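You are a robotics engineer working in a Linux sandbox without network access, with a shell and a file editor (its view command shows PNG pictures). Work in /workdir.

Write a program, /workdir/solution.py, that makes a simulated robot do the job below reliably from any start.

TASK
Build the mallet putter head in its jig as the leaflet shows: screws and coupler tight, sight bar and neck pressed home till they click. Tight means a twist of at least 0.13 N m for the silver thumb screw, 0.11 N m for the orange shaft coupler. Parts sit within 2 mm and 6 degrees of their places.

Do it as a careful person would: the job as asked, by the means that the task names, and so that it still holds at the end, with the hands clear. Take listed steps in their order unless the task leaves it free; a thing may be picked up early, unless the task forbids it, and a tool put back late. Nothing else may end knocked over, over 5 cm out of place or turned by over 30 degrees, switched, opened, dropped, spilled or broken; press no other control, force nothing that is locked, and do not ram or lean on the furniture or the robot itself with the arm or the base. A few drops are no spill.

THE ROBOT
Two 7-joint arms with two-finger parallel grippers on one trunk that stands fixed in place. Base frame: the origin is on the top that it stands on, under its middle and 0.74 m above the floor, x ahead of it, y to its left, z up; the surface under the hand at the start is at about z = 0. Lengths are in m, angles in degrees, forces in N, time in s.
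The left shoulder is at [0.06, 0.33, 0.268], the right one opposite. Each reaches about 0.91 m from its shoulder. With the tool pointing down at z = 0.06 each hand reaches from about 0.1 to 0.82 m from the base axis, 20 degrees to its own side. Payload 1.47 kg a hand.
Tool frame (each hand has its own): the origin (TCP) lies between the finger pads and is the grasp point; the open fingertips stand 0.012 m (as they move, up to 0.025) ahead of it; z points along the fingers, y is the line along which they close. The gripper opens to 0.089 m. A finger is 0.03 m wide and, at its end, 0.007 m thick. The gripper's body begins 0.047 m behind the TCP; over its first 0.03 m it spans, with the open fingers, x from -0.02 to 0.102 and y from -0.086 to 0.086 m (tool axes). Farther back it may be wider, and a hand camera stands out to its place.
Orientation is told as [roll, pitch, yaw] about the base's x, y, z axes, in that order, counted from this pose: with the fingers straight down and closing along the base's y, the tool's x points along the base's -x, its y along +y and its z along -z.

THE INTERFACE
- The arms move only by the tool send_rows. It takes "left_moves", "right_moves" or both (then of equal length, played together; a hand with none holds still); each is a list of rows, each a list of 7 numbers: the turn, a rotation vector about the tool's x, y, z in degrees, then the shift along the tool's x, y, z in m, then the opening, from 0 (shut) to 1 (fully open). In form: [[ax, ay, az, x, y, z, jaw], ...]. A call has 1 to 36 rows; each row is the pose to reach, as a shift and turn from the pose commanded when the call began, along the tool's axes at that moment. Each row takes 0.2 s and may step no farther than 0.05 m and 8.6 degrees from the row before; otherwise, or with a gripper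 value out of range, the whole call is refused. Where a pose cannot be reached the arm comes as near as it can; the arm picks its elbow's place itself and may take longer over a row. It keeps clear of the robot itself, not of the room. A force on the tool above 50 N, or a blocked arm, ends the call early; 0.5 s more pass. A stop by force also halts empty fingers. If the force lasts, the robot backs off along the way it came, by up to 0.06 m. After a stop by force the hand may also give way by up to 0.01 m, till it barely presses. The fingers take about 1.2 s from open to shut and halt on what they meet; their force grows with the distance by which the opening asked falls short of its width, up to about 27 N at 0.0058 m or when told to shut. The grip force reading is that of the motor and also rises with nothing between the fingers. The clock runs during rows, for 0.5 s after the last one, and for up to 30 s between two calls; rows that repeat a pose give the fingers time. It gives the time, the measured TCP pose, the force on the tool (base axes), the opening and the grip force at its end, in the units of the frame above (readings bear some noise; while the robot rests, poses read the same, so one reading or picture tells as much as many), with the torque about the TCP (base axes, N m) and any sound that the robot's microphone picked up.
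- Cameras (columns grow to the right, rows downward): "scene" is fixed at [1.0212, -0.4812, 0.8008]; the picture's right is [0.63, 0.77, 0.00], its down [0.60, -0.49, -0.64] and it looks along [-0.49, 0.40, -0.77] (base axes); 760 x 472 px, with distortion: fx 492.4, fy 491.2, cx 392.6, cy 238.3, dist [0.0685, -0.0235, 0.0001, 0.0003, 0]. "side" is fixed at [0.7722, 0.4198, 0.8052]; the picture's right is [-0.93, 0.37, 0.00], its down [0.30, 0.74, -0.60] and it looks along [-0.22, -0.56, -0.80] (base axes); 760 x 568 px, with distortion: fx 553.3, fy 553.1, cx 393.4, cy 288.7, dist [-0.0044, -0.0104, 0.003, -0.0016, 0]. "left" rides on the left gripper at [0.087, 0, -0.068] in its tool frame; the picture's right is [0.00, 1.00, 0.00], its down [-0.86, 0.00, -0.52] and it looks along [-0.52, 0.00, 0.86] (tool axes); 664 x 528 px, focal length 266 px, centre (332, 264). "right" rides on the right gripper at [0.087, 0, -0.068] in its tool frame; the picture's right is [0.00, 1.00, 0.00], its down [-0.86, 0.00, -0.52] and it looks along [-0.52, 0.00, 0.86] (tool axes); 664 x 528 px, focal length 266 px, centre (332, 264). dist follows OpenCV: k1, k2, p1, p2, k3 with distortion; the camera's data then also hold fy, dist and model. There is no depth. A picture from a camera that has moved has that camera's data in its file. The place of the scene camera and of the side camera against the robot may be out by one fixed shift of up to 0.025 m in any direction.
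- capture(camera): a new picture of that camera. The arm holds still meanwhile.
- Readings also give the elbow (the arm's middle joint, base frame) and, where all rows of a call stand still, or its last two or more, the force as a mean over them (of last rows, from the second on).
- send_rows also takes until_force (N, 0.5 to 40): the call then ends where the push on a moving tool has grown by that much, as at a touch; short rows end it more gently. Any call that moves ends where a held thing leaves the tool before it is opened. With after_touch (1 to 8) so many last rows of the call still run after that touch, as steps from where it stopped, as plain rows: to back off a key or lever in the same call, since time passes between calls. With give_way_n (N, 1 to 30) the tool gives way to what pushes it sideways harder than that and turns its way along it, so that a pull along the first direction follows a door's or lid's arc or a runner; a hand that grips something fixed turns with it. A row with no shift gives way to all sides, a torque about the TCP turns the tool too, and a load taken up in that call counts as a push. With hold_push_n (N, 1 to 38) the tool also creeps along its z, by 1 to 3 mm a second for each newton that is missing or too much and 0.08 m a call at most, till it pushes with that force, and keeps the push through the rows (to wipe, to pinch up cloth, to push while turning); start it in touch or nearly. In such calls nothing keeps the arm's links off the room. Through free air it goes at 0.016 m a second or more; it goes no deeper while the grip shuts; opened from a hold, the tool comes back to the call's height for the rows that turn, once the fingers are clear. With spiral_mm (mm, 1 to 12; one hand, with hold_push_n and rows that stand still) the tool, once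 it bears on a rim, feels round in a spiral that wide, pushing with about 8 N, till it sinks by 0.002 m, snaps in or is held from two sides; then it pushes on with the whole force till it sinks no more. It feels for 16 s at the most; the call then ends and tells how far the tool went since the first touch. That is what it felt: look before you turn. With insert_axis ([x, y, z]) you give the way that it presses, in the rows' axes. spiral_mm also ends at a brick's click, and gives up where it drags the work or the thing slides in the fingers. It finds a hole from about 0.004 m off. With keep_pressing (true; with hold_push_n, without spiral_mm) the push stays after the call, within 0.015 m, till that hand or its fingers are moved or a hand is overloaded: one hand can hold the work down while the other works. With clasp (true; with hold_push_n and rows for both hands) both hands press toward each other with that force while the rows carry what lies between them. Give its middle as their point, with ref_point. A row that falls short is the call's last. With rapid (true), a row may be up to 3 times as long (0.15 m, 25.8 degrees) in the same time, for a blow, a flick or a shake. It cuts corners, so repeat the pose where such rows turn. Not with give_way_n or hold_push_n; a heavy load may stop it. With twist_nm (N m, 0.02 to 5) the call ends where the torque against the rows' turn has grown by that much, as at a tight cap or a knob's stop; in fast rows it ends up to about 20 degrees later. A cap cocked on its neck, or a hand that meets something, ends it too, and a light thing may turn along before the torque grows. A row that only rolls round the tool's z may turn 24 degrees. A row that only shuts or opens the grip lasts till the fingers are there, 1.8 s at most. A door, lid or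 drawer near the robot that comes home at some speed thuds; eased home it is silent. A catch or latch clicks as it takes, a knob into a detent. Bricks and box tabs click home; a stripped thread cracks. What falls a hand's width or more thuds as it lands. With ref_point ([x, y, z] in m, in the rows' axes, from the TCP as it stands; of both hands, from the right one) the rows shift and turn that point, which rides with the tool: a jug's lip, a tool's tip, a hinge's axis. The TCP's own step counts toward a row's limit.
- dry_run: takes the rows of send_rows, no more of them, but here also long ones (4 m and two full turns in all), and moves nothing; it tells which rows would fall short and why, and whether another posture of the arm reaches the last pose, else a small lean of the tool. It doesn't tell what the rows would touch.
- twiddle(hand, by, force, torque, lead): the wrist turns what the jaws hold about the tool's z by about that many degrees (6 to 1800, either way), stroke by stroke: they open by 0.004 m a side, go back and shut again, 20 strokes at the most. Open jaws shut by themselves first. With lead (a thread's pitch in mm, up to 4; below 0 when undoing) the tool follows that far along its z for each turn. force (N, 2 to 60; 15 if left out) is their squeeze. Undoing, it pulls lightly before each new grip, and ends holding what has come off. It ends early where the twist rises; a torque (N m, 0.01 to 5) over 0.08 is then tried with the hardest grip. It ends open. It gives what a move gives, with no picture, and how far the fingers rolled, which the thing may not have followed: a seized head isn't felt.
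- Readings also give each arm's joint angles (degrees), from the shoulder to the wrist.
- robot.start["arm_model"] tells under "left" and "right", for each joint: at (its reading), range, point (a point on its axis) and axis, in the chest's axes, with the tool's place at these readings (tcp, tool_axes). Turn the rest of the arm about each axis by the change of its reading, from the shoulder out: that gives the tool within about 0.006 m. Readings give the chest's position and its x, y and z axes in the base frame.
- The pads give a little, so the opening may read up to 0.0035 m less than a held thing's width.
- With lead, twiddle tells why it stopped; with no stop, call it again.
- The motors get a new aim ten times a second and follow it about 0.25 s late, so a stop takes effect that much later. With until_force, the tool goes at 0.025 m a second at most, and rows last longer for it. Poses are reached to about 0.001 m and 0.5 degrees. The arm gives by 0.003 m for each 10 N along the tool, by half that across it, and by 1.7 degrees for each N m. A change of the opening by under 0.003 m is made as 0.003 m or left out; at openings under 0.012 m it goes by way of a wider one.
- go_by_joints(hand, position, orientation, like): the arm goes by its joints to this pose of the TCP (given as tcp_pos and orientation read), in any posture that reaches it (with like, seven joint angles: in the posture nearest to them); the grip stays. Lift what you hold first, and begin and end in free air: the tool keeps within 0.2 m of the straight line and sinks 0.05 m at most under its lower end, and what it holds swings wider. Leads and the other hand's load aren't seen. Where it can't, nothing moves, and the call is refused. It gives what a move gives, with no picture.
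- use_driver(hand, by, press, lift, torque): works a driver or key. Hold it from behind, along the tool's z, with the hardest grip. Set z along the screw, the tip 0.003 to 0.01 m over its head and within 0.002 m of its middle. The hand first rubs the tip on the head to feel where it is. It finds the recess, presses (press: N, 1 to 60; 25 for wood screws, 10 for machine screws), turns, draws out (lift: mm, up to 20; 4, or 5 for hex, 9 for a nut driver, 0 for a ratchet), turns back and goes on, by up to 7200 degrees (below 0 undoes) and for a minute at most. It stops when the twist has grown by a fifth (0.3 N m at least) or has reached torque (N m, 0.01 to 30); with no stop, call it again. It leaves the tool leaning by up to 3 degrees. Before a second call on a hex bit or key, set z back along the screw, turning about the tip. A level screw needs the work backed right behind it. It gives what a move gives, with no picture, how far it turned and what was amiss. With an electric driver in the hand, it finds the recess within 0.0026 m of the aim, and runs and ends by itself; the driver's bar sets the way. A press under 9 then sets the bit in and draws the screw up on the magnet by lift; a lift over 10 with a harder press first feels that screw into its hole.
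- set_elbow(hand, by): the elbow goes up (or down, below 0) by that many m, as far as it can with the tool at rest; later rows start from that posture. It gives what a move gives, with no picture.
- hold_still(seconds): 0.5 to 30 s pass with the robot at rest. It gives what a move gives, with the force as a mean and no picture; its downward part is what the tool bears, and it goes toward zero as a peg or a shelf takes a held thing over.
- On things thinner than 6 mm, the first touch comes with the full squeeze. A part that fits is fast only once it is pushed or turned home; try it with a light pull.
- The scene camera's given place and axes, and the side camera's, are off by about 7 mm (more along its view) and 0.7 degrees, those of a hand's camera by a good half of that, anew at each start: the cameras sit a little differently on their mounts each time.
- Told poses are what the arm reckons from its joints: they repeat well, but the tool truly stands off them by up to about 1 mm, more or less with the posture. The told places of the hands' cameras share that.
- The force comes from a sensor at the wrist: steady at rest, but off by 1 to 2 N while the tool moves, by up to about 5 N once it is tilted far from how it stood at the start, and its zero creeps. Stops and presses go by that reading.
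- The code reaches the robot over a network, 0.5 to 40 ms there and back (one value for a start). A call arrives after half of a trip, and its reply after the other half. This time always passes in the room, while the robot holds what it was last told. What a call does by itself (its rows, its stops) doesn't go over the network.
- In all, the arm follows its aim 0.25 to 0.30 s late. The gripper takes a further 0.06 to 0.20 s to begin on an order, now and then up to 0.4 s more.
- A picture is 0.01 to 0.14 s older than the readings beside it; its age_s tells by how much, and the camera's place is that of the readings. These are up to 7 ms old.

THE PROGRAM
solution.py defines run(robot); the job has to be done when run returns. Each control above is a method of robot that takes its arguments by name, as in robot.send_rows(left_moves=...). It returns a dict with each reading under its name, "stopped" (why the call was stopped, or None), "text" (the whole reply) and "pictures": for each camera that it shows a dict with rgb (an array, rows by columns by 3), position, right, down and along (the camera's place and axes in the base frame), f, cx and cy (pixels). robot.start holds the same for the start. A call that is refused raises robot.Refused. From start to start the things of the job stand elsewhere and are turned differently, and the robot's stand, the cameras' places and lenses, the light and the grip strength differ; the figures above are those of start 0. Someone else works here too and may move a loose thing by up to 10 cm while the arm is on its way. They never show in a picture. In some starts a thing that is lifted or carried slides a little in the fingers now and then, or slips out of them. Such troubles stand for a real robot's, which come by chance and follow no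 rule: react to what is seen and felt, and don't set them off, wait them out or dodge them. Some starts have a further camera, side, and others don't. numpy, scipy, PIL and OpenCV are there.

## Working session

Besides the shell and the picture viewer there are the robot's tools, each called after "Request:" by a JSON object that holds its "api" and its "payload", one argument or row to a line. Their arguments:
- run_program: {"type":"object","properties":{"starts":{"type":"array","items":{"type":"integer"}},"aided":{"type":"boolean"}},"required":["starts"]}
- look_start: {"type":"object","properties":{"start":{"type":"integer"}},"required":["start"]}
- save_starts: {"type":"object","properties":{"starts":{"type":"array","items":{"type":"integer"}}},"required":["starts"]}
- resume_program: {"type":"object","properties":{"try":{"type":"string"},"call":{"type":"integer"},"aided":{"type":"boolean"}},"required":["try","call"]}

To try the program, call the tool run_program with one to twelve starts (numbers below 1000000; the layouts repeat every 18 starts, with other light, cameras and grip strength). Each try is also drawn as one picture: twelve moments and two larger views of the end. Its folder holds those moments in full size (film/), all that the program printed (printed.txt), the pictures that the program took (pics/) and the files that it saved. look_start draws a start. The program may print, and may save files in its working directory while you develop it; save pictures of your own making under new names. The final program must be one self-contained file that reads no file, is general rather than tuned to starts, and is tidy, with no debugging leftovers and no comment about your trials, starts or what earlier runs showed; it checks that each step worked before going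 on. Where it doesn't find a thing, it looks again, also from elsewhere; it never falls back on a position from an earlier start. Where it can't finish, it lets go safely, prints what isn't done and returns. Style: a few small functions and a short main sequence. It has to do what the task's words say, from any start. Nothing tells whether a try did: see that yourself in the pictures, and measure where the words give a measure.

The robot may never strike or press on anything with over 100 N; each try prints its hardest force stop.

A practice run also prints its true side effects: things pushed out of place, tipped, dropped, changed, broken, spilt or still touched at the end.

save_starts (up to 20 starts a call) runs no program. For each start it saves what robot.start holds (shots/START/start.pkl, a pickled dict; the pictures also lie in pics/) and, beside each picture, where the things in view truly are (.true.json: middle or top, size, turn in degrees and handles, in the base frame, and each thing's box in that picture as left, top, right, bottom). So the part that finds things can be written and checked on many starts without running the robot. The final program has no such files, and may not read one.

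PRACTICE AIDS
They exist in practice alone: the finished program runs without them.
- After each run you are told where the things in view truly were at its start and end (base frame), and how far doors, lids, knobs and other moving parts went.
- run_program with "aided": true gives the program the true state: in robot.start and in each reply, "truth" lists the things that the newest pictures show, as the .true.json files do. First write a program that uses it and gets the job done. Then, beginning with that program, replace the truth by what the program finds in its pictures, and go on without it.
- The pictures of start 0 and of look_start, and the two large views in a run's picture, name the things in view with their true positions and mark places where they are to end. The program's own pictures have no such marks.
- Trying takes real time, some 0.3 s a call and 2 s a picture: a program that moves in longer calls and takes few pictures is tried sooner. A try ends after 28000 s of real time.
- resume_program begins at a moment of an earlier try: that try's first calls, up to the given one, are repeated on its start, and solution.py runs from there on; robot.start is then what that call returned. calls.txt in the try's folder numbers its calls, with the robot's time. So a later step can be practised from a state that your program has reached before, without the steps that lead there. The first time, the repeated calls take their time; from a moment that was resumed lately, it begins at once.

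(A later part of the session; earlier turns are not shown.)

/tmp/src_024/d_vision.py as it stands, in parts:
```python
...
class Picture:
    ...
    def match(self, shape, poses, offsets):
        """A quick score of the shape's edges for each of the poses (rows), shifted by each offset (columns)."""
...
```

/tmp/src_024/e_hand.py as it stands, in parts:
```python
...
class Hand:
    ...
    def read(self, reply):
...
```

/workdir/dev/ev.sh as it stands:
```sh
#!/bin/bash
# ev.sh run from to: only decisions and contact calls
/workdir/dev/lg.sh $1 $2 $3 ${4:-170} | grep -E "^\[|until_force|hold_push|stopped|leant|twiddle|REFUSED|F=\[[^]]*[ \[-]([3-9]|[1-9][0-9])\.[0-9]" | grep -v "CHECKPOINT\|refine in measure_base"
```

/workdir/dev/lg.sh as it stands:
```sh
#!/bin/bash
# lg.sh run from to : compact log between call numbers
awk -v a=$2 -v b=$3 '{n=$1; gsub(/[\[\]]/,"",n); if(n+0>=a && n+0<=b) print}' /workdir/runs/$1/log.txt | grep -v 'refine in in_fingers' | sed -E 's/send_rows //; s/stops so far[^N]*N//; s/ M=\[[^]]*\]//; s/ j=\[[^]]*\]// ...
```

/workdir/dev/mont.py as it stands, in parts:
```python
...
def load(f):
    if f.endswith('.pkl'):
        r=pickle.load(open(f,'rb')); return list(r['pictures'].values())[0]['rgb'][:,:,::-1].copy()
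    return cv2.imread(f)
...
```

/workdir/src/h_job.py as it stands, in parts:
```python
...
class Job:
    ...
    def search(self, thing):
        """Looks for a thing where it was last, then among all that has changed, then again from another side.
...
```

Request:
{"api": "run_program", "payload": {
  "starts": [60,61,62,63,64,65,66,67,68,69,70,71]
}}

```text
start 60: the program ran to its end; ended at 1216 s after 514 calls; force stops 0; side effects: none; picture: runs/024_start60/film.png
truly, at the start (base frame, m): gold putter weight middle [0.574, -0.314, 0.008], turned -121.0 degrees; gold putter weight middle [0.532, -0.315, 0.008], turned -44.0 degrees; blue putter weight middle [0.574, -0.141, 0.017], turned 154.0 degrees; blue putter weight middle [0.655, -0.125, 0.008], turned -89.0 degrees; white face insert middle [0.619, -0.268, 0.017], turned 57.0 degrees; red damper strip middle [0.477, -0.202, 0.017], turned -93.0 degrees; green crown plate middle [0.459, -0.045, 0.017], turned -135.0 degrees; black ferrule middle [0.49, 0.241, 0.018], turned -14.0 degrees; silver thumb screw middle [0.587, 0.193, 0.01], turned 133.0 degrees; silver thumb screw middle [0.48, 0.405, 0.019], turned 34.0 degrees; white sight bar middle [0.616, 0.277, 0.015], turned -166.0 degrees; gray putter neck middle [0.517, 0.315, 0.05], turned 90.0 degrees; orange shaft coupler middle [0.547, 0.381, 0.018], turned -23.0 degrees; putter leaflet middle [0.246, 0.108, 0.133], turned 88.0 degrees; mallet head middle [0.527, 0.09, 0.023], turned 90.0 degrees; putter neck board middle [0.55, 0.315, 0.012], turned 90.0 degrees
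truly, at the end (base frame, m): gold putter weight middle [0.541, 0.131, 0.023], turned 155.0 degrees; gold putter weight middle [0.542, 0.051, 0.023], turned 47.0 degrees; blue putter weight middle [0.498, 0.107, 0.023], turned -162.0 degrees; blue putter weight middle [0.499, 0.073, 0.023], turned 145.0 degrees; white face insert middle [0.566, 0.091, 0.023], turned 90.0 degrees; red damper strip middle [0.556, 0.091, 0.023], turned -90.0 degrees; green crown plate middle [0.527, 0.09, 0.038], turned 90.0 degrees; black ferrule middle [0.572, 0.134, 0.078], turned -15.0 degrees; silver thumb screw middle [0.517, 0.126, 0.039], turned -99.0 degrees; silver thumb screw middle [0.517, 0.056, 0.039], turned 142.0 degrees; white sight bar middle [0.524, 0.09, 0.041], turned -90.0 degrees; gray putter neck middle [0.567, 0.134, 0.058], turned 90.0 degrees; orange shaft coupler middle [0.573, 0.134, 0.104], turned -11.0 degrees; putter weight board middle [0.55, -0.17, 0.008], turned 90.0 degrees; putter neck board middle [0.55, 0.315, 0.012], turned 90.0 degrees

start 61: the program ran to its end; ended at 1304 s after 557 calls; force stops 0; side effects: none; picture: runs/024_start61/film.png
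truly, at the start (base frame, m): gold putter weight middle [0.626, -0.185, 0.017], turned 38.0 degrees; gold putter weight middle [0.455, -0.23, 0.008], turned 59.0 degrees; blue putter weight middle [0.53, -0.251, 0.017], turned 139.0 degrees; blue putter weight middle [0.629, -0.084, 0.017], turned -20.0 degrees; white face insert middle [0.645, -0.025, 0.015], turned -159.0 degrees; red damper strip middle [0.647, -0.254, 0.014], turned -19.0 degrees; green crown plate middle [0.458, -0.027, 0.017], turned -162.0 degrees; black ferrule middle [0.462, 0.354, 0.007], turned 82.0 degrees; silver thumb screw middle [0.585, 0.451, 0.019], turned -59.0 degrees; silver thumb screw middle [0.478, 0.425, 0.019], turned 34.0 degrees; white sight bar middle [0.586, 0.39, 0.015], turned -30.0 degrees; gray putter neck middle [0.518, 0.364, 0.05], turned 90.0 degrees; orange shaft coupler middle [0.509, 0.257, 0.014], turned -61.0 degrees; putter leaflet middle [0.258, 0.196, 0.133], turned 92.0 degrees; mallet head middle [0.527, 0.14, 0.023], turned 90.0 degrees; putter jig middle [0.53, 0.14, 0.01], turned 90.0 degrees
truly, at the end (base frame, m): gold putter weight middle [0.542, 0.18, 0.023], turned 24.0 degrees; gold putter weight middle [0.541, 0.1, 0.023], turned 62.0 degrees; blue putter weight middle [0.498, 0.123, 0.023], turned 92.0 degrees; blue putter weight middle [0.499, 0.157, 0.023], turned 18.0 degrees; white face insert middle [0.566, 0.139, 0.023], turned 89.0 degrees; red damper strip middle [0.556, 0.139, 0.023], turned 89.0 degrees; green crown plate middle [0.528, 0.14, 0.038], turned 88.0 degrees; black ferrule middle [0.573, 0.182, 0.078], turned 20.0 degrees; silver thumb screw middle [0.517, 0.175, 0.039], turned 117.0 degrees; silver thumb screw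 middle [0.516, 0.105, 0.039], turned 137.0 degrees; white sight bar middle [0.524, 0.14, 0.041], turned -92.0 degrees; gray putter neck middle [0.568, 0.183, 0.058], turned 89.0 degrees; orange shaft coupler middle [0.573, 0.182, 0.104], turned 119.0 degrees; putter weight board middle [0.55, -0.12, 0.008], turned 90.0 degrees; putter neck board middle [0.551, 0.364, 0.012], turned 90.0 degrees; putter leaflet middle [0.258, 0.196, 0.133], turned 92.0 degrees

start 62: the program ran to its end; ended at 1895 s after 726 calls; force stops 0; side effects: none; picture: runs/024_start62/film.png
truly, at the start (base frame, m): gold putter weight middle [0.621, -0.323, 0.017], turned 29.0 degrees; gold putter weight middle [0.467, -0.308, 0.017], turned -138.0 degrees; blue putter weight middle [0.56, -0.135, 0.017], turned 158.0 degrees; blue putter weight middle [0.526, -0.326, 0.017], turned -23.0 degrees; white face insert middle [0.569, -0.182, 0.017], turned -45.0 degrees; red damper strip middle [0.585, -0.351, 0.017], turned -94.0 degrees; green crown plate middle [0.457, -0.155, 0.017], turned 16.0 degrees; black ferrule middle [0.488, 0.202, 0.018], turned 138.0 degrees; silver thumb screw middle [0.644, 0.268, 0.007], turned -55.0 degrees; silver thumb screw middle [0.479, 0.422, 0.007], turned 54.0 degrees; white sight bar middle [0.614, 0.178, 0.015], turned -59.0 degrees; gray putter neck middle [0.517, 0.265, 0.05], turned 90.0 degrees; orange shaft coupler middle [0.475, 0.295, 0.019], turned 103.0 degrees; putter leaflet middle [0.26, 0.154, 0.133], turned 79.0 degrees; putter weight board middle [0.549, -0.222, 0.008], turned 91.0 degrees; mallet head middle [0.527, 0.04, 0.023], turned 90.0 degrees
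truly, at the end (base frame, m): gold putter weight middle [0.542, 0.0, 0.023], turned 137.0 degrees; gold putter weight middle [0.542, 0.08, 0.023], turned -135.0 degrees; blue putter weight middle [0.499, 0.024, 0.023], turned 110.0 degrees; blue putter weight middle [0.499, 0.058, 0.023], turned 29.0 degrees; white face insert middle [0.566, 0.04, 0.023], turned 89.0 degrees; red damper strip middle [0.556, 0.04, 0.023], turned -91.0 degrees; green crown plate middle [0.528, 0.041, 0.038], turned 89.0 degrees; black ferrule middle [0.574, 0.083, 0.078], turned 147.0 degrees; silver thumb screw middle [0.516, 0.006, 0.039], turned -6.0 degrees; silver thumb screw middle [0.517, 0.076, 0.039], turned 29.0 degrees; white sight bar middle [0.524, 0.041, 0.041], turned -91.0 degrees; gray putter neck middle [0.568, 0.083, 0.058], turned 90.0 degrees; orange shaft coupler middle [0.573, 0.083, 0.104], turned 29.0 degrees; mallet head middle [0.527, 0.041, 0.023], turned 89.0 degrees; putter jig middle [0.53, 0.04, 0.01], turned 90.0 degrees; putter neck board middle [0.55, 0.265, 0.012], turned 90.0 degrees
[185] t=265.3 the gold weight slipped out of the fingers
[283] t=396.4 the crown is no longer where it was
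[476] t=1098.0 the thumb screw is no longer between the fingers
dev limit

start 63: the program ran to its end; ended at 1222 s after 527 calls; force stops 0; side effects: none; picture: runs/024_start63/film.png
truly, at the start (base frame, m): gold putter weight middle [0.537, -0.461, 0.017], turned 45.0 degrees; gold putter weight middle [0.452, -0.419, 0.017], turned 76.0 degrees; blue putter weight middle [0.487, -0.451, 0.017], turned 141.0 degrees; blue putter weight middle [0.384, -0.377, 0.008], turned -179.0 degrees; white face insert middle [0.591, -0.262, 0.017], turned 103.0 degrees; red damper strip middle [0.532, -0.377, 0.017], turned 81.0 degrees; green crown plate middle [0.453, -0.257, 0.023], turned -2.0 degrees; black ferrule middle [0.472, 0.208, 0.018], turned -87.0 degrees; silver thumb screw middle [0.579, 0.287, 0.014], turned 83.0 degrees; silver thumb screw middle [0.58, 0.221, 0.01], turned 76.0 degrees; white sight bar middle [0.54, 0.16, 0.015], turned 90.0 degrees; gray putter neck middle [0.467, 0.165, 0.05], turned 90.0 degrees; orange shaft coupler middle [0.533, 0.276, 0.013], turned 47.0 degrees; mallet head middle [0.477, -0.06, 0.023], turned 90.0 degrees; putter neck board middle [0.5, 0.165, 0.012], turned 90.0 degrees; putter jig middle [0.48, -0.06, 0.01], turned 90.0 degrees
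truly, at the end (base frame, m): gold putter weight middle [0.493, -0.02, 0.023], turned 45.0 degrees; gold putter weight middle [0.491, -0.1, 0.023], turned 79.0 degrees; blue putter weight middle [0.448, -0.077, 0.023], turned 91.0 degrees; blue putter weight middle [0.449, -0.043, 0.023], turned -139.0 degrees; white face insert middle [0.516, -0.061, 0.023], turned 89.0 degrees; red damper strip middle [0.506, -0.06, 0.023], turned 89.0 degrees; green crown plate middle [0.477, -0.06, 0.038], turned 88.0 degrees; black ferrule middle [0.524, -0.018, 0.078], turned -29.0 degrees; silver thumb screw middle [0.467, -0.025, 0.039], turned 47.0 degrees; silver thumb screw middle [0.466, -0.095, 0.039], turned -96.0 degrees; white sight bar middle [0.474, -0.06, 0.041], turned 88.0 degrees; gray putter neck middle [0.518, -0.018, 0.058], turned 89.0 degrees; orange shaft coupler middle [0.524, -0.018, 0.104], turned -14.0 degrees; putter weight board middle [0.503, -0.329, 0.008], turned 84.0 degrees; putter neck board middle [0.5, 0.165, 0.012], turned 90.0 degrees

start 64: the program ran to its end; ended at 1449 s after 562 calls; force stops 0; side effects: none; picture: runs/024_start64/film.png
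truly, at the start (base frame, m): gold putter weight middle [0.649, -0.406, 0.008], turned 112.0 degrees; gold putter weight middle [0.527, -0.463, 0.017], turned -137.0 degrees; blue putter weight middle [0.464, -0.351, 0.017], turned 98.0 degrees; blue putter weight middle [0.59, -0.454, 0.017], turned -76.0 degrees; white face insert middle [0.56, -0.29, 0.017], turned -75.0 degrees; red damper strip middle [0.641, -0.233, 0.008], turned -88.0 degrees; green crown plate middle [0.462, -0.257, 0.019], turned -39.0 degrees; black ferrule middle [0.485, 0.07, 0.018], turned -41.0 degrees; silver thumb screw middle [0.589, 0.252, 0.019], turned -16.0 degrees; silver thumb screw middle [0.577, 0.215, 0.019], turned -126.0 degrees; white sight bar middle [0.448, 0.202, 0.006], turned 173.0 degrees; gray putter neck middle [0.517, 0.165, 0.05], turned 90.0 degrees; orange shaft coupler middle [0.64, 0.224, 0.009], turned 8.0 degrees; mallet head middle [0.527, -0.06, 0.023], turned 90.0 degrees; putter jig middle [0.53, -0.06, 0.01], turned 90.0 degrees; putter neck board middle [0.55, 0.165, 0.012], turned 90.0 degrees
truly, at the end (base frame, m): gold putter weight middle [0.541, -0.1, 0.023], turned 116.0 degrees; gold putter weight middle [0.543, -0.02, 0.023], turned -133.0 degrees; blue putter weight middle [0.499, -0.042, 0.023], turned 144.0 degrees; blue putter weight middle [0.498, -0.076, 0.023], turned -125.0 degrees; white face insert middle [0.566, -0.06, 0.023], turned 89.0 degrees; red damper strip middle [0.556, -0.06, 0.023], turned 89.0 degrees; green crown plate middle [0.527, -0.059, 0.038], turned 89.0 degrees; black ferrule middle [0.573, -0.017, 0.078], turned -51.0 degrees; silver thumb screw middle [0.516, -0.094, 0.039], turned -38.0 degrees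; silver thumb screw middle [0.517, -0.024, 0.039], turned 138.0 degrees; white sight bar middle [0.524, -0.059, 0.041], turned -91.0 degrees; gray putter neck middle [0.568, -0.017, 0.058], turned 89.0 degrees; orange shaft coupler middle [0.574, -0.017, 0.104], turned 25.0 degrees; putter weight board middle [0.538, -0.331, 0.008], turned 86.0 degrees; putter neck board middle [0.55, 0.165, 0.012], turned 90.0 degrees

start 65: the program ran to its end; ended at 1238 s after 511 calls; force stops 0; side effects: none; picture: runs/024_start65/film.png
truly, at the start (base frame, m): gold putter weight middle [0.664, -0.24, 0.008], turned 118.0 degrees; gold putter weight middle [0.596, -0.346, 0.017], turned 73.0 degrees; blue putter weight middle [0.644, -0.356, 0.008], turned 33.0 degrees; blue putter weight middle [0.472, -0.308, 0.017], turned 154.0 degrees; white face insert middle [0.604, -0.183, 0.017], turned 90.0 degrees; red damper strip middle [0.527, -0.342, 0.017], turned -3.0 degrees; green crown plate middle [0.485, -0.174, 0.022], turned -171.0 degrees; black ferrule middle [0.563, 0.296, 0.018], turned 169.0 degrees; silver thumb screw middle [0.553, 0.221, 0.019], turned -125.0 degrees; silver thumb screw middle [0.521, 0.292, 0.019], turned -70.0 degrees; white sight bar middle [0.47, 0.21, 0.013], turned 55.0 degrees; gray putter neck middle [0.522, 0.257, 0.05], turned 85.0 degrees; orange shaft coupler middle [0.497, 0.35, 0.019], turned -39.0 degrees; putter leaflet middle [0.248, 0.039, 0.133], turned 90.0 degrees; mallet head middle [0.527, 0.04, 0.023], turned 90.0 degrees; putter jig middle [0.53, 0.04, 0.01], turned 90.0 degrees
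truly, at the end (base frame, m): gold putter weight middle [0.541, 0.0, 0.023], turned 116.0 degrees; gold putter weight middle [0.543, 0.08, 0.023], turned 65.0 degrees; blue putter weight middle [0.498, 0.024, 0.023], turned 32.0 degrees; blue putter weight middle [0.499, 0.058, 0.023], turned -162.0 degrees; white face insert middle [0.566, 0.04, 0.023], turned 89.0 degrees; red damper strip middle [0.556, 0.04, 0.023], turned 89.0 degrees; green crown plate middle [0.527, 0.04, 0.038], turned 88.0 degrees; black ferrule middle [0.573, 0.082, 0.078], turned 167.0 degrees; silver thumb screw middle [0.516, 0.006, 0.039], turned 152.0 degrees; silver thumb screw middle [0.517, 0.076, 0.039], turned 120.0 degrees; white sight bar middle [0.524, 0.041, 0.041], turned 88.0 degrees; gray putter neck middle [0.568, 0.083, 0.058], turned 90.0 degrees; orange shaft coupler middle [0.573, 0.083, 0.104], turned -152.0 degrees; putter weight board middle [0.548, -0.228, 0.008], turned 90.0 degrees; putter neck board middle [0.555, 0.254, 0.012], turned 84.0 degrees

start 66: the program ran to its end; ended at 1467 s after 618 calls; force stops 0; side effects: none; picture: runs/024_start66/film.png
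truly, at the start (base frame, m): gold putter weight middle [0.653, -0.185, 0.008], turned 89.0 degrees; gold putter weight middle [0.584, -0.272, 0.017], turned -137.0 degrees; blue putter weight middle [0.454, -0.203, 0.008], turned 88.0 degrees; blue putter weight middle [0.583, -0.308, 0.017], turned -168.0 degrees; white face insert middle [0.606, -0.183, 0.017], turned 88.0 degrees; red damper strip middle [0.467, -0.375, 0.003], turned -175.0 degrees; green crown plate middle [0.507, -0.103, 0.021], turned -148.0 degrees; black ferrule middle [0.645, 0.237, 0.007], turned 91.0 degrees; silver thumb screw middle [0.507, 0.321, 0.019], turned 139.0 degrees; silver thumb screw middle [0.487, 0.206, 0.019], turned -123.0 degrees; white sight bar middle [0.623, 0.307, 0.015], turned 177.0 degrees; gray putter neck middle [0.517, 0.265, 0.05], turned 90.0 degrees; orange shaft coupler middle [0.484, 0.142, 0.009], turned -79.0 degrees; putter weight board middle [0.548, -0.226, 0.008], turned 88.0 degrees; putter leaflet middle [0.243, 0.059, 0.133], turned 79.0 degrees; mallet head middle [0.527, 0.04, 0.023], turned 90.0 degrees
truly, at the end (base frame, m): gold putter weight middle [0.541, 0.0, 0.023], turned 48.0 degrees; gold putter weight middle [0.543, 0.08, 0.023], turned -133.0 degrees; blue putter weight middle [0.499, 0.057, 0.023], turned -160.0 degrees; blue putter weight middle [0.498, 0.023, 0.023], turned 144.0 degrees; white face insert middle [0.566, 0.039, 0.023], turned 89.0 degrees; red damper strip middle [0.556, 0.04, 0.023], turned -91.0 degrees; green crown plate middle [0.527, 0.04, 0.038], turned 89.0 degrees; black ferrule middle [0.573, 0.082, 0.078], turned 66.0 degrees; silver thumb screw middle [0.516, 0.005, 0.039], turned 119.0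 degrees; silver thumb screw middle [0.517, 0.075, 0.039], turned 94.0 degrees; white sight bar middle [0.523, 0.04, 0.041], turned 89.0 degrees; gray putter neck middle [0.568, 0.082, 0.058], turned 90.0 degrees; orange shaft coupler middle [0.573, 0.082, 0.104], turned -105.0 degrees; putter weight board middle [0.548, -0.226, 0.008], turned 88.0 degrees; putter neck board middle [0.55, 0.265, 0.012], turned 90.0 degrees
[137] t=218.9 the damper does not go down

start 67: the program ran to its end; ended at 1467 s after 629 calls; force stops 0; side effects: none; picture: runs/024_start67/film.png
truly, at the start (base frame, m): gold putter weight middle [0.46, -0.312, 0.008], turned -29.0 degrees; gold putter weight middle [0.554, -0.18, 0.017], turned -52.0 degrees; blue putter weight middle [0.482, -0.259, 0.017], turned -79.0 degrees; blue putter weight middle [0.634, -0.171, 0.008], turned -35.0 degrees; white face insert middle [0.573, -0.121, 0.017], turned 90.0 degrees; red damper strip middle [0.563, -0.278, 0.017], turned -31.0 degrees; green crown plate middle [0.485, -0.099, 0.023], turned 90.0 degrees; black ferrule middle [0.594, 0.213, 0.018], turned -145.0 degrees; silver thumb screw middle [0.541, 0.19, 0.007], turned -126.0 degrees; silver thumb screw middle [0.65, 0.203, 0.007], turned -16.0 degrees; white sight bar middle [0.566, 0.366, 0.015], turned 13.0 degrees; gray putter neck middle [0.526, 0.313, 0.05], turned 86.0 degrees; orange shaft coupler middle [0.502, 0.27, 0.018], turned 88.0 degrees; putter leaflet middle [0.26, -0.025, 0.133], turned 98.0 degrees; mallet head middle [0.527, 0.09, 0.023], turned 90.0 degrees; putter jig middle [0.53, 0.09, 0.01], turned 90.0 degrees
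truly, at the end (base frame, m): gold putter weight middle [0.542, 0.05, 0.023], turned -120.0 degrees; gold putter weight middle [0.543, 0.131, 0.023], turned -46.0 degrees; blue putter weight middle [0.499, 0.108, 0.023], turned -33.0 degrees; blue putter weight middle [0.499, 0.074, 0.023], turned 8.0 degrees; white face insert middle [0.566, 0.091, 0.023], turned 89.0 degrees; red damper strip middle [0.556, 0.091, 0.023], turned -91.0 degrees; green crown plate middle [0.528, 0.091, 0.038], turned 89.0 degrees; black ferrule middle [0.573, 0.133, 0.078], turned 134.0 degrees; silver thumb screw middle [0.516, 0.056, 0.039], turned 84.0 degrees; silver thumb screw middle [0.517, 0.126, 0.039], turned -97.0 degrees; white sight bar middle [0.525, 0.091, 0.041], turned 89.0 degrees; gray putter neck middle [0.568, 0.133, 0.058], turned 90.0 degrees; orange shaft coupler middle [0.573, 0.133, 0.104], turned 31.0 degrees; putter weight board middle [0.516, -0.166, 0.008], turned 90.0 degrees; putter neck board middle [0.558, 0.311, 0.012], turned 86.0 degrees; putter leaflet middle [0.26, -0.025, 0.133], turned 98.0 degrees
[129] t=208.6 the blue weight slipped out of the fingers
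[179] t=280.7 the blue weight does not go down
[285] t=436.8 the gold weight does not go down
[505] t=1142.1 the neck slipped out of the fingers

start 68: the program ran to its end; ended at 1589 s after 662 calls; force stops 0; side effects: none; picture: runs/024_start68/film.png
truly, at the start (base frame, m): gold putter weight middle [0.576, -0.382, 0.017], turned 136.0 degrees; gold putter weight middle [0.478, -0.358, 0.017], turned 101.0 degrees; blue putter weight middle [0.448, -0.391, 0.008], turned -94.0 degrees; blue putter weight middle [0.557, -0.283, 0.017], turned 88.0 degrees; white face insert middle [0.526, -0.406, 0.016], turned 119.0 degrees; red damper strip middle [0.606, -0.315, 0.017], turned 88.0 degrees; green crown plate middle [0.553, -0.18, 0.022], turned 176.0 degrees; black ferrule middle [0.555, 0.144, 0.018], turned -118.0 degrees; silver thumb screw middle [0.65, 0.348, 0.007], turned -147.0 degrees; silver thumb screw middle [0.601, 0.112, 0.019], turned -175.0 degrees; white sight bar middle [0.626, 0.167, 0.015], turned -94.0 degrees; gray putter neck middle [0.52, 0.206, 0.05], turned 89.0 degrees; orange shaft coupler middle [0.588, 0.233, 0.019], turned -89.0 degrees; putter leaflet middle [0.296, 0.094, 0.133], turned 101.0 degrees; mallet head middle [0.527, -0.01, 0.023], turned 90.0 degrees; putter weight board middle [0.552, -0.268, 0.008], turned 88.0 degrees
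truly, at the end (base frame, m): gold putter weight middle [0.542, 0.03, 0.023], turned 134.0 degrees; gold putter weight middle [0.541, -0.05, 0.023], turned 93.0 degrees; blue putter weight middle [0.498, -0.026, 0.023], turned -124.0 degrees; blue putter weight middle [0.499, 0.007, 0.023], turned 126.0 degrees; white face insert middle [0.566, -0.01, 0.023], turned 89.0 degrees; red damper strip middle [0.556, -0.01, 0.023], turned -91.0 degrees; green crown plate middle [0.527, -0.01, 0.038], turned 89.0 degrees; black ferrule middle [0.573, 0.034, 0.078], turned -116.0 degrees; silver thumb screw middle [0.517, 0.026, 0.039], turned 9.0 degrees; silver thumb screw middle [0.516, -0.044, 0.039], turned 28.0 degrees; white sight bar middle [0.524, -0.01, 0.041], turned -92.0 degrees; gray putter neck middle [0.568, 0.033, 0.058], turned 90.0 degrees; orange shaft coupler middle [0.573, 0.033, 0.104], turned 27.0 degrees; putter weight board middle [0.552, -0.268, 0.008], turned 88.0 degrees; putter neck board middle [0.553, 0.205, 0.012], turned 89.0 degrees; putter leaflet middle [0.296, 0.094, 0.133], turned 101.0 degrees
[206] t=337.5 the gold weight slipped out of the fingers
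[318] t=503.2 the thumb screw slipped out of the fingers
[351] t=557.3 the thumb screw slipped out of the fingers
[467] t=912.2 the thumb screw slipped out of the fingers

start 69: the program ran to its end; ended at 1533 s after 617 calls; force stops 0; side effects: none; picture: runs/024_start69/film.png
truly, at the start (base frame, m): gold putter weight middle [0.656, -0.218, 0.008], turned 88.0 degrees; gold putter weight middle [0.473, -0.203, 0.017], turned 44.0 degrees; blue putter weight middle [0.48, -0.27, 0.017], turned 73.0 degrees; blue putter weight middle [0.633, -0.094, 0.017], turned -96.0 degrees; white face insert middle [0.573, -0.299, 0.017], turned -19.0 degrees; red damper strip middle [0.605, -0.215, 0.017], turned 90.0 degrees; green crown plate middle [0.515, -0.076, 0.023], turned -169.0 degrees; black ferrule middle [0.452, 0.338, 0.007], turned 88.0 degrees; silver thumb screw middle [0.487, 0.282, 0.019], turned -147.0 degrees; silver thumb screw middle [0.546, 0.225, 0.019], turned 36.0 degrees; white sight bar middle [0.56, 0.311, 0.015], turned 175.0 degrees; gray putter neck middle [0.517, 0.315, 0.05], turned 90.0 degrees; orange shaft coupler middle [0.524, 0.277, 0.018], turned 52.0 degrees; putter leaflet middle [0.265, -0.015, 0.133], turned 88.0 degrees; mallet head middle [0.527, 0.09, 0.023], turned 90.0 degrees; putter jig middle [0.53, 0.09, 0.01], turned 90.0 degrees
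truly, at the end (base frame, m): gold putter weight middle [0.54, 0.049, 0.023], turned 9.0 degrees; gold putter weight middle [0.542, 0.129, 0.023], turned 41.0 degrees; blue putter weight middle [0.498, 0.107, 0.023], turned 110.0 degrees; blue putter weight middle [0.498, 0.073, 0.023], turned -145.0 degrees; white face insert middle [0.565, 0.088, 0.023], turned 89.0 degrees; red damper strip middle [0.555, 0.089, 0.023], turned 89.0 degrees; green crown plate middle [0.526, 0.089, 0.038], turned 89.0 degrees; black ferrule middle [0.573, 0.131, 0.078], turned 112.0 degrees; silver thumb screw middle [0.517, 0.125, 0.039], turned 152.0 degrees; silver thumb screw middle [0.515, 0.055, 0.039], turned -68.0 degrees; white sight bar middle [0.523, 0.09, 0.041], turned 89.0 degrees; gray putter neck middle [0.568, 0.132, 0.058], turned 89.0 degrees; orange shaft coupler middle [0.573, 0.131, 0.104], turned -59.0 degrees; putter weight board middle [0.55, -0.17, 0.008], turned 90.0 degrees; putter neck board middle [0.55, 0.315, 0.012], turned 90.0 degrees; putter leaflet middle [0.265, -0.015, 0.133], turned 88.0 degrees
[540] t=1268.5 the coupler slipped out of the fingers

start 70: the program ran to its end; ended at 1350 s after 609 calls; force stops 0; side effects: none; picture: runs/024_start70/film.png
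truly, at the start (base frame, m): gold putter weight middle [0.463, -0.359, 0.017], turned -129.0 degrees; gold putter weight middle [0.472, -0.278, 0.017], turned 109.0 degrees; blue putter weight middle [0.59, -0.366, 0.017], turned -31.0 degrees; blue putter weight middle [0.493, -0.237, 0.017], turned 142.0 degrees; white face insert middle [0.574, -0.173, 0.017], turned 119.0 degrees; red damper strip middle [0.547, -0.394, 0.017], turned 121.0 degrees; green crown plate middle [0.454, -0.139, 0.016], turned 159.0 degrees; black ferrule middle [0.545, 0.297, 0.018], turned 29.0 degrees; silver thumb screw middle [0.618, 0.294, 0.019], turned 114.0 degrees; silver thumb screw middle [0.506, 0.123, 0.019], turned -159.0 degrees; white sight bar middle [0.584, 0.098, 0.009], turned 42.0 degrees; gray putter neck middle [0.517, 0.211, 0.05], turned 96.0 degrees; orange shaft coupler middle [0.503, 0.319, 0.013], turned 26.0 degrees; putter leaflet middle [0.252, -0.029, 0.133], turned 85.0 degrees; mallet head middle [0.527, -0.01, 0.023], turned 90.0 degrees; putter neck board middle [0.551, 0.214, 0.012], turned 96.0 degrees
truly, at the end (base frame, m): gold putter weight middle [0.541, 0.031, 0.023], turned -118.0 degrees; gold putter weight middle [0.543, -0.049, 0.023], turned 118.0 degrees; blue putter weight middle [0.499, -0.027, 0.023], turned -71.0 degrees; blue putter weight middle [0.499, 0.007, 0.023], turned -171.0 degrees; white face insert middle [0.566, -0.009, 0.023], turned 91.0 degrees; red damper strip middle [0.556, -0.009, 0.023], turned -89.0 degrees; green crown plate middle [0.527, -0.01, 0.038], turned 91.0 degrees; black ferrule middle [0.572, 0.033, 0.078], turned 25.0 degrees; silver thumb screw middle [0.517, -0.045, 0.039], turned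 109.0 degrees; silver thumb screw middle [0.516, 0.025, 0.039], turned 137.0 degrees; white sight bar middle [0.524, -0.01, 0.041], turned -89.0 degrees; gray putter neck middle [0.567, 0.034, 0.058], turned 90.0 degrees; orange shaft coupler middle [0.572, 0.034, 0.104], turned -102.0 degrees; putter weight board middle [0.545, -0.263, 0.008], turned 91.0 degrees; putter neck board middle [0.55, 0.214, 0.012], turned 96.0 degrees
[270] t=355.2 the thumb screw slipped out of the fingers
[504] t=1077.4 the ferrule is no longer where it was

start 71: the program ran to its end; ended at 1346 s after 550 calls; force stops 0; side effects: none; picture: runs/024_start71/film.png
truly, at the start (base frame, m): gold putter weight middle [0.418, -0.224, 0.017], turned 65.0 degrees; gold putter weight middle [0.618, -0.336, 0.008], turned -101.0 degrees; blue putter weight middle [0.594, -0.146, 0.008], turned -80.0 degrees; blue putter weight middle [0.525, -0.373, 0.008], turned 180.0 degrees; white face insert middle [0.595, -0.229, 0.004], turned 91.0 degrees; red damper strip middle [0.408, -0.361, 0.008], turned -95.0 degrees; green crown plate middle [0.467, -0.122, 0.022], turned -136.0 degrees; black ferrule middle [0.42, 0.175, 0.009], turned -59.0 degrees; silver thumb screw middle [0.578, 0.2, 0.019], turned 142.0 degrees; silver thumb screw middle [0.497, 0.203, 0.019], turned 148.0 degrees; white sight bar middle [0.57, 0.298, 0.015], turned 60.0 degrees; gray putter neck middle [0.476, 0.247, 0.05], turned 93.0 degrees; orange shaft coupler middle [0.548, 0.342, 0.018], turned -154.0 degrees; putter neck board middle [0.509, 0.249, 0.012], turned 93.0 degrees; putter weight board middle [0.5, -0.22, 0.008], turned 90.0 degrees; mallet head middle [0.477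, 0.04, 0.023], turned 90.0 degrees
truly, at the end (base frame, m): gold putter weight middle [0.491, 0.081, 0.023], turned 68.0 degrees; gold putter weight middle [0.492, 0.0, 0.023], turned -103.0 degrees; blue putter weight middle [0.449, 0.023, 0.023], turned -83.0 degrees; blue putter weight middle [0.448, 0.057, 0.023], turned 17.0 degrees; white face insert middle [0.516, 0.041, 0.023], turned 90.0 degrees; red damper strip middle [0.506, 0.041, 0.023], turned -90.0 degrees; green crown plate middle [0.477, 0.041, 0.038], turned 89.0 degrees; black ferrule middle [0.523, 0.083, 0.078], turned -57.0 degrees; silver thumb screw middle [0.466, 0.006, 0.039], turned 138.0 degrees; silver thumb screw middle [0.467, 0.076, 0.039], turned 138.0 degrees; white sight bar middle [0.474, 0.041, 0.041], turned 88.0 degrees; gray putter neck middle [0.517, 0.083, 0.058], turned 89.0 degrees; orange shaft coupler middle [0.523, 0.083, 0.104], turned 31.0 degrees; putter weight board middle [0.5, -0.22, 0.008], turned 90.0 degrees; putter neck board middle [0.508, 0.249, 0.012], turned 93.0 degrees
```

```bash
cd /workdir; for r in runs/024*; do tail -1 $r/log.txt | cut -c1-100; done; dev/ev.sh 024_start67 160 200 190; dev/ev.sh 024_start67 270 300 190; dev/ev.sh 024_start66 118 150 190
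```

```text
[514] END [] real 2648 rss 296
[557] END [] real 2673 rss 294
[726] END ['coupler'] real 3932 rss 356
[527] END [] real 2560 rss 297
[562] END [] real 3268 rss 295
[511] END [] real 2670 rss 301
[618] END [] real 3109 rss 295
[629] END [] real 3252 rss 296
[662] END [] real 3356 rss 296
[617] END [] real 3231 rss 299
[609] END [] real 2951 rss 297
[550] END [] real 2965 rss 297
[162] in_fingers blue weight 0.53 slid [-0.4 -0.2 0.4] [-0.1 3.2 -0. ]
[163] tool [499.1 73. 49.2] short 9
 164 t=259.8 r {'until_force': 4} p=[499.4 73.2 56.5] o=[ -0.1 -0.1 135.3] F=[-0.6 0.2 1. ] w=16.0/26.8 
[172] check blue weight 1.02 [-0.3 -0.1 0.5] [0.6 0.2 0. ] home False
 174 t=270.6 r {'until_force': 4} p=[499.6 73.4 55.4] o=[ 0. 0. -179.9] F=[-0.9 -0.2 1. ] w=0.0/20.6 stopped in row 2 : FORCE
 175 t=272.8 r {'hold_push_n': 10} p=[499.8 73.6 55.4] o=[ 0. 0. -179.9] F=[-4.2 -4. 9.6] w=0.0/20.9 
 176 t=275.0 r {'hold_push_n': 22} p=[500. 73.8 55.3] o=[ 0. 0. -179.9] F=[-7.8 -7.9 21.6] w=0.0/21.2 
 177 t=277.2 r {'hold_push_n': 30} p=[500. 73.9 55.3] o=[ 0.1 0. -179.9] F=[-11.5 -12.1 30.8] w=0.0/20.7 
 178 t=279.3 r {'hold_push_n': 38} p=[500. 74. 55.4] o=[ 0.1 0. -179.9] F=[-14.3 -15.1 38.1] w=0.0/21.1 
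[179] FAILED Failed('the blue weight does not go down')
[187] check blue weight 1.27 [-0.1 0.3 1. ] [ 0.1 0.4 -0. ] home False
 189 t=297.1 l {'until_force': 4} p=[498.3 72.3 55.4] o=[ -0.2 0.1 179.9] F=[-0.5 0.4 1. ] w=0.0/21.1 stopped in row 2 : FORCE
[190] pressed blue weight top at 55.4
[191] grip blue weight right 0.1 w16+8 tilt0 at[ 0. 0. 33.8] final=True -> None
[197] locate blue weight 1.37 [ 481.8 -258.8 8.7] tilt 3.3 yaw -137.4 moved [ 0. 0.4 -0.5]
[197] grip blue weight right 0.0 w16+8 tilt0 at[ 0. 0. 33.8] final=True -> None
 199 t=313.3 r {'until_force': 5} p=[ 481.8 -259.2 40.5] o=[ -0.4 0. 177.4] F=[-0.3 -0.3 0.2] w=23.5/0.0 
 270 t=416.1 r {'until_force': 4} p=[542.1 130.3 56.2] o=[ 0.1 0. -179.9] F=[-0.9 0.2 0.4] w=16.0/26.8 
[278] check gold weight 1.07 [0.3 0.3 1.9] [ 0.2 -0.3 0. ] home False
 280 t=426.7 r {'until_force': 4} p=[542.4 130.9 55.4] o=[ 0.2 0. -179.9] F=[-0.7 -0.2 0.3] w=0.0/21.4 stopped in row 2 : FORCE
 281 t=428.8 r {'hold_push_n': 10} p=[543. 131.6 55.3] o=[ 0. 0. -179.8] F=[-3.9 -3.5 9.7] w=0.0/20.9 
 282 t=431.0 r {'hold_push_n': 22} p=[543.1 131.7 55.3] o=[ 0.1 0. -179.9] F=[-9.7 -9.6 22. ] w=0.0/21.2 
 283 t=433.2 r {'hold_push_n': 30} p=[543.4 132. 55.3] o=[ 0. 0.1 -179.9] F=[-11.5 -11.5 29. ] w=0.0/21.5 
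 284 t=435.4 r {'hold_push_n': 38} p=[543.5 132.1 55.3] o=[ 0. 0.1 -179.9] F=[-15.9 -15.9 38.4] w=0.0/20.9 
[285] FAILED Failed('the gold weight does not go down')
[293] check gold weight 1.08 [-0. 0.1 1.8] [-0.6 -0.1 0. ] home False
 295 t=453.2 l {'until_force': 4} p=[542.2 129.3 55.4] o=[ 0. 0. -180.] F=[-0.4 0.1 0.1] w=0.0/21.7 stopped in row 2 : FORCE
[296] pressed gold weight top at 55.4
[296] grip crown left 0.0 w12+8 tilt0 at[-4. 0. 30.7] final=True -> None
[120] in_fingers damper 0.46 slid [ 2.8 0.2 -0.7] [ -0.6 -15.9 0. ]
[121] tool [554.6 48.8 46. ] short 14
 122 t=196.8 l {'until_force': 4} p=[555.5 47.8 60.8] o=[-1. 15.9 89.7] F=[ 0.4 -3.1 0.9] w=4.9/26.6 
[130] check damper 0.74 [-0.4 0. 0.4] [ 0.7 -0.3 0.5] home False
 132 t=208.9 l {'until_force': 4} p=[556.1 40.2 64.1] o=[ 0. -0.2 -179.9] F=[-0.5 0.1 0.9] w=0.0/17.8 stopped in row 1 : FORCE
 133 t=211.1 l {'hold_push_n': 10} p=[556.7 40. 64. ] o=[ 0.1 0. -179.9] F=[-3.5 2.8 10.3] w=0.0/18.3 
 134 t=213.2 l {'hold_push_n': 22} p=[556.9 39.7 64. ] o=[ 0.2 0. -180. ] F=[-10.9 6.2 22.9] w=0.0/17.4 
 135 t=215.4 l {'hold_push_n': 30} p=[557. 39.6 63.9] o=[ 0.2 -0.1 -180. ] F=[-14.8 8.2 29.9] w=0.0/18.1 
 136 t=217.6 l {'hold_push_n': 38} p=[557.2 39.3 63.9] o=[ 0.3 -0.1 -180. ] F=[-18.9 10.7 37.5] w=0.0/18.1 
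[137] FAILED Failed('the damper does not go down')
[139] grip damper left inf None -> None
[145] locate damper 1.40 [555.9 35.8 23.3] tilt 16.6 yaw -179.5 moved [ 1.2 -1.8 7.5]
[145] way up [555.9 35.8 23.3] tilt 16.6 yaw -179.5
[145] grip damper left 8.8 w5+8 tilt12 at[ 0. 9.8 34.9] final=True -> None
 147 t=249.9 l {'until_force': 5} p=[557.1 36.7 58.7] o=[-0.5 4.7 90.6] F=[-0.3 -0.1 0.4] w=13.3/0.0 
```

```bash
cd /workdir; dev/ev.sh 024_start62 440 560 230 | cut -c1-230; grep CHECKPOINT runs/024_start62/log.txt | grep placed | cut -c1-80
```

```text
[447] in_fingers thumb screw 0.42 slid [-0.4 -0.4 -0.3] [ 0.5 1. -0. ]
[448] tool [517.4 75.3 69.2] short 0
 449 t=820.8 r {'until_force': 4} p=[517.6 74.7 78.4] o=[ 0. 0. -150.1] F=[0.8 0.7 0.5] w=18.9/24.4 stopped in row 1 : FORCE
 450 t=835.5 r {'hold_push_n': 8, 'spiral_mm': 4} p=[512.6 74.7 72.9] o=[ -0.3 0.2 -150.4] F=[ 0.5 0.6 -0.3] w=19.2/24.7 the right tool went since the first touch: [-0.0056, -0.0012, -0.0056] stopped in row 8 : it sank and bears a
 451 t=837.7 r {'hold_push_n': 3} p=[513.2 75.3 71.9] o=[ -0.3 0.4 -150.4] F=[1. 0.8 2.3] w=18.9/25.0 
 452 t=865.8 twiddle r {'by': 360, } p=[512.2 75. 72.1] o=[ -0.2 0.3 -150.3] F=[ 0.2 0.7 -0.3] w=28.5/0.0 fingers rolled: 360.0 strokes: 4 
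 454 t=916.2 twiddle r {'by': 720, } p=[517.8 74. 66.7] o=[ 0.4 -0.1 -151. ] F=[ 0.1 0.9 -0.5] w=28.8/0.0 fingers rolled: 720.0 strokes: 6 
 456 t=966.7 twiddle r {'by': 720, } p=[516.6 75.7 67.3] o=[ 0.8 0.3 -150.3] F=[ 0.3 0.9 -0.3] w=29.7/0.1 fingers rolled: 720.0 strokes: 6 
 458 t=1017.7 twiddle r {'by': 720, } p=[517.1 74.2 66.3] o=[ 0.1 -0.2 -151. ] F=[ 0.3 0.8 -0.3] w=29.1/0.1 fingers rolled: 720.0 strokes: 6 
[463] wrench 0.208 False
[467] wrench 0.208 False
[471] wrench 0.208 False
[475] wrench 0.137 False
 476 t=1098.0 twiddle r {'by': 720, } p=[517.1 74.9 71.9] o=[ -0.1 0.5 -140.3] F=[0.3 0.8 0.4] w=9.9/25.0 fingers rolled: 350.0 strokes: 3 stopped: the grip shut on nothing 
[476] FAILED Failed('the thumb screw is no longer between the fingers')
[484] check thumb screw 0.42 [ 0.2 -0.1 9.3] [ 0. 0.7 -0. ] home False
[498] find thumb screw 1.14 [503.9 90.4 36.1] tilt 63.1 yaw 124.9
[512] find thumb screw 1.15 [504.2 90.3 36.4] tilt 63.1 yaw 173.8
[512] grip thumb screw left 11.6 w19.4+8 tilt72 at[-19.8 0. 28.7] final=False -> None
[518] locate thumb screw 1.37 [503.4 89.9 35.9] tilt 64.7 yaw -92.1 moved [-0.8 -0.6 -0.9]
[518] grip thumb screw left 11.6 w19.4+8 tilt72 at[-19.8 0. 28.7] final=False -> None
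 520 t=1187.6 l {'until_force': 5} p=[517.8 79.3 66.4] o=[ 6.6 7.5 129.5] F=[0.2 0.3 0. ] w=27.6/0.0 
 524 t=1195.7 l {'until_force': 2.5} p=[530.8 424. 30.3] o=[ 0.2 -17.8 129. ] F=[0.4 0. 1. ] w=19.2/24.7 stopped in row 2 : FORCE
[526] PUT ASIDE
[526] grip thumb screw left 8.1 w9.6+8 tilt90 at[-20.6 0. -0.5] final=False -> w19.4+8 tilt0 at[ 0. 0. 43.1] final=True
[532] locate thumb screw 1.02 [512.8 444.6 12. ] tilt 97.1 yaw 129.9 moved [ 0.9 -0.7 0.3]
[532] grip thumb screw left 8.2 w9.6+8 tilt96 at[-19.2 0. -2.6] final=False -> w19.4+8 tilt0 at[ 0. 0. 43.1] final=True
 534 t=1213.5 l {'until_force': 5} p=[513.3 446.3 31.8] o=[ -0.1 1.2 -51.5] F=[ 0. 0.2 -0.2] w=18.0/0.0 
[545] in_fingers thumb screw 0.40 slid [-0.5 -0. -1.1] [ 0. -1.4 0.5]
 547 t=1235.2 r {'until_force': 5} p=[526.2 -5.8 209.3] o=[ 17.7 45.2 -77.5] F=[1.5 1.1 2.2] w=26.7/0.1 
[558] in_fingers thumb screw 0.49 slid [ 0. -0.1 0. ] [ 1.1 -0.3 -0. ]
[559] tool [517.1 75.4 69. ] short 0
 560 t=1252.9 r {'until_force': 4} p=[518. 75.7 74.3] o=[ 0. 0. -150.3] F=[ 0.7 0.8 -0.2] w=18.9/24.5 stopped in row 2 : FORCE
[87] CHECKPOINT placed face insert t 150.2 real 389 cpu 61
[116] CHECKPOINT placed damper t 185.5 real 448 cpu 63
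[145] CHECKPOINT placed blue weight t 217.8 real 503 cpu 66
[174] CHECKPOINT placed blue weight t 250.6 real 558 cpu 69
[247] CHECKPOINT placed gold weight t 354.6 real 741 cpu 84
[277] CHECKPOINT placed gold weight t 390.7 real 802 cpu 87
[326] CHECKPOINT placed crown t 457.1 real 925 cpu 102
[400] CHECKPOINT placed thumb screw t 742.4 real 1634 cpu 112
[586] CHECKPOINT placed thumb screw t 1474.5 real 3152 cpu 174
[622] CHECKPOINT placed sight bar t 1536.1 real 3251 cpu 185
[644] CHECKPOINT placed neck t 1580.6 real 3362 cpu 188
[670] CHECKPOINT placed ferrule t 1609.6 real 3411 cpu 190
```

```bash
cd /workdir; cat > /tmp/st3.py <<'E'
import glob,re,pickle,numpy as np
rows=[]
for d in sorted(glob.glob('runs/018*')+glob.glob('runs/022*')+glob.glob('runs/024*')):
    L=open(d+'/log.txt').read().split('\n'); n0=re.search(r'\[(\d+)\] CHECKPOINT setup','\n'.join(L))[1]
    st=pickle.load(open(f'{d}/ck{n0}.pkl','rb')); err={'l':st['hands'][0]['error'],'r':st['hands'][1]['error']}; res={'l':[],'r':[]}; ck=None
    for k,l in enumerate(L):
        m=re.match(r'\[\d+\] pressed (\w+) weight top at (\S+)',l)
        if m:
            t=[x for x in L[k-8:k] if "'until_force': 4" in x or 'hold_push' in x][-1]; h=t.split()[3]; z=float(re.search(r'p=\[(.*?)\]',t)[1].split()[2])
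            res[h].append((z-55.56,z-err[h][2]-float(m[2])))
    o=''
    for h in 'lr':
        if res[h]:
            a=np.array(res[h]); o+=f' {h}: est {err[h][2]:+.1f} touch {a[:,0].mean():+.1f} resid {a[:,1].min():+.1f}..{a[:,1].max():+.1f}'; rows.append((err[h][2],a[:,0].mean(),a[:,1].max()))
    print(d[5:],o)
a=np.array(rows); print(a.mean(0),a.std(0),np.corrcoef(a.T)[0,1],(a[:,0]-a[:,1]).std())
E
python3 /tmp/st3.py; grep -n "calibrated" runs/024_start67/log.txt | cut -c1-170
```

```text
018_start36  r: est -0.3 touch -0.6 resid -0.5..-0.2
018_start37 
018_start38  l: est +0.0 touch -0.4 resid -0.8..-0.8 r: est -0.2 touch -0.5 resid -0.3..-0.2
018_start39  r: est -0.1 touch -0.0 resid -0.3..+0.2
018_start40  l: est +0.5 touch -0.1 resid -0.2..-0.2 r: est +0.1 touch -0.0 resid -0.2..-0.0
018_start41  l: est +0.1 touch -0.2 resid -0.4..-0.1 r: est +0.2 touch +0.0 resid -0.1..-0.1
018_start42  l: est +0.0 touch -0.5 resid -0.2..-0.2 r: est +0.5 touch +0.3 resid -0.3..-0.0
018_start43  l: est -0.2 touch -0.3 resid -0.2..-0.2 r: est -0.2 touch -0.3 resid -0.4..-0.3
018_start44  l: est -0.2 touch -0.5 resid +0.1..+0.1 r: est +0.5 touch +0.1 resid -0.4..-0.3
018_start45  r: est +0.0 touch -0.2 resid -0.3..-0.3
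018_start46  r: est +0.1 touch -0.2 resid -0.6..-0.2
018_start47  l: est -0.9 touch -1.2 resid -0.6..-0.6 r: est -0.0 touch -0.1 resid -0.4..+0.0
022_start48  l: est -0.2 touch -0.4 resid -0.5..-0.1 r: est -0.2 touch -0.4 resid -0.1..-0.1
022_start49  r: est +0.2 touch +0.1 resid -0.5..-0.2
022_start50  l: est +0.3 touch +0.0 resid -0.5..-0.5 r: est +0.1 touch -0.2 resid -0.5..-0.3
022_start51  l: est -0.2 touch -0.3 resid -0.4..-0.4 r: est -0.5 touch +0.0 resid -0.3..-0.0
022_start52  r: est +0.7 touch +0.4 resid -0.4..-0.1
022_start53  l: est -0.6 touch -0.6 resid -0.3..-0.3 r: est -0.1 touch -0.1 resid -0.4..-0.1
022_start54  r: est -0.2 touch -0.5 resid -0.5..-0.3
022_start55  l: est -0.0 touch -0.3 resid -0.1..-0.1 r: est +0.5 touch +0.7 resid -0.5..-0.1
022_start56  r: est -0.3 touch -0.3 resid -0.4..-0.2
022_start57  r: est -0.0 touch -0.4 resid -0.4..-0.2
022_start58  l: est +1.5 touch +1.3 resid -0.1..-0.1 r: est -0.2 touch -0.3 resid -0.3..+0.0
022_start59  l: est +0.4 touch -0.1 resid -0.7..-0.4 r: est -0.2 touch -0.3 resid -0.6..-0.3
024_start60  l: est +0.3 touch -0.1 resid -0.5..-0.5 r: est +0.4 touch +0.0 resid -0.8..-0.1
024_start61  r: est -0.0 touch -0.3 resid -0.7..-0.2
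024_start62  l: est +0.3 touch +0.2 resid -0.2..-0.2 r: est -0.2 touch -0.1 resid -0.2..-0.2
024_start63  r: est +0.0 touch -0.3 resid -0.5..-0.2
024_start64  r: est -0.4 touch -0.3 resid -0.5..-0.1
024_start65  r: est +0.3 touch -0.1 resid -0.4..-0.1
024_start66  l: est +0.0 touch -0.3 resid -0.5..-0.0 r: est -0.7 touch -1.2 resid -0.7..-0.2
024_start67  l: est +0.3 touch -0.2 resid -0.3..-0.3 r: est -1.7 touch -0.2 resid +1.2..+1.2
024_start68  l: est -0.2 touch -0.5 resid -0.3..-0.3 r: est +0.3 touch -0.1 resid -0.5..-0.3
024_start69  l: est -0.1 touch -0.3 resid -0.5..-0.5 r: est -0.5 touch -0.4 resid -0.4..-0.2
024_start70  r: est +0.2 touch +0.1 resid -0.4..-0.0
024_start71  l: est -0.2 touch -0.2 resid -0.1..-0.1 r: est -0.4 touch -0.6 resid -0.4..-0.1
[-0.0225712  -0.18544643 -0.17385737] [0.44101708 0.36716491 0.25461896] 0.7467600418922091 0.295747202705571
12:[16] calibrated [-0.1 -0.   0. ] [-0.0, 0.02, -0.1] [529.8  90.   -1.7] tilt 0.0 yaw 0.1
36:[43] calibrated [ 0.6 -0.2  0.1] [-0.08, -0.23, 0.16] [529.8  89.7   0.3] tilt 0.0 yaw 0.0
```

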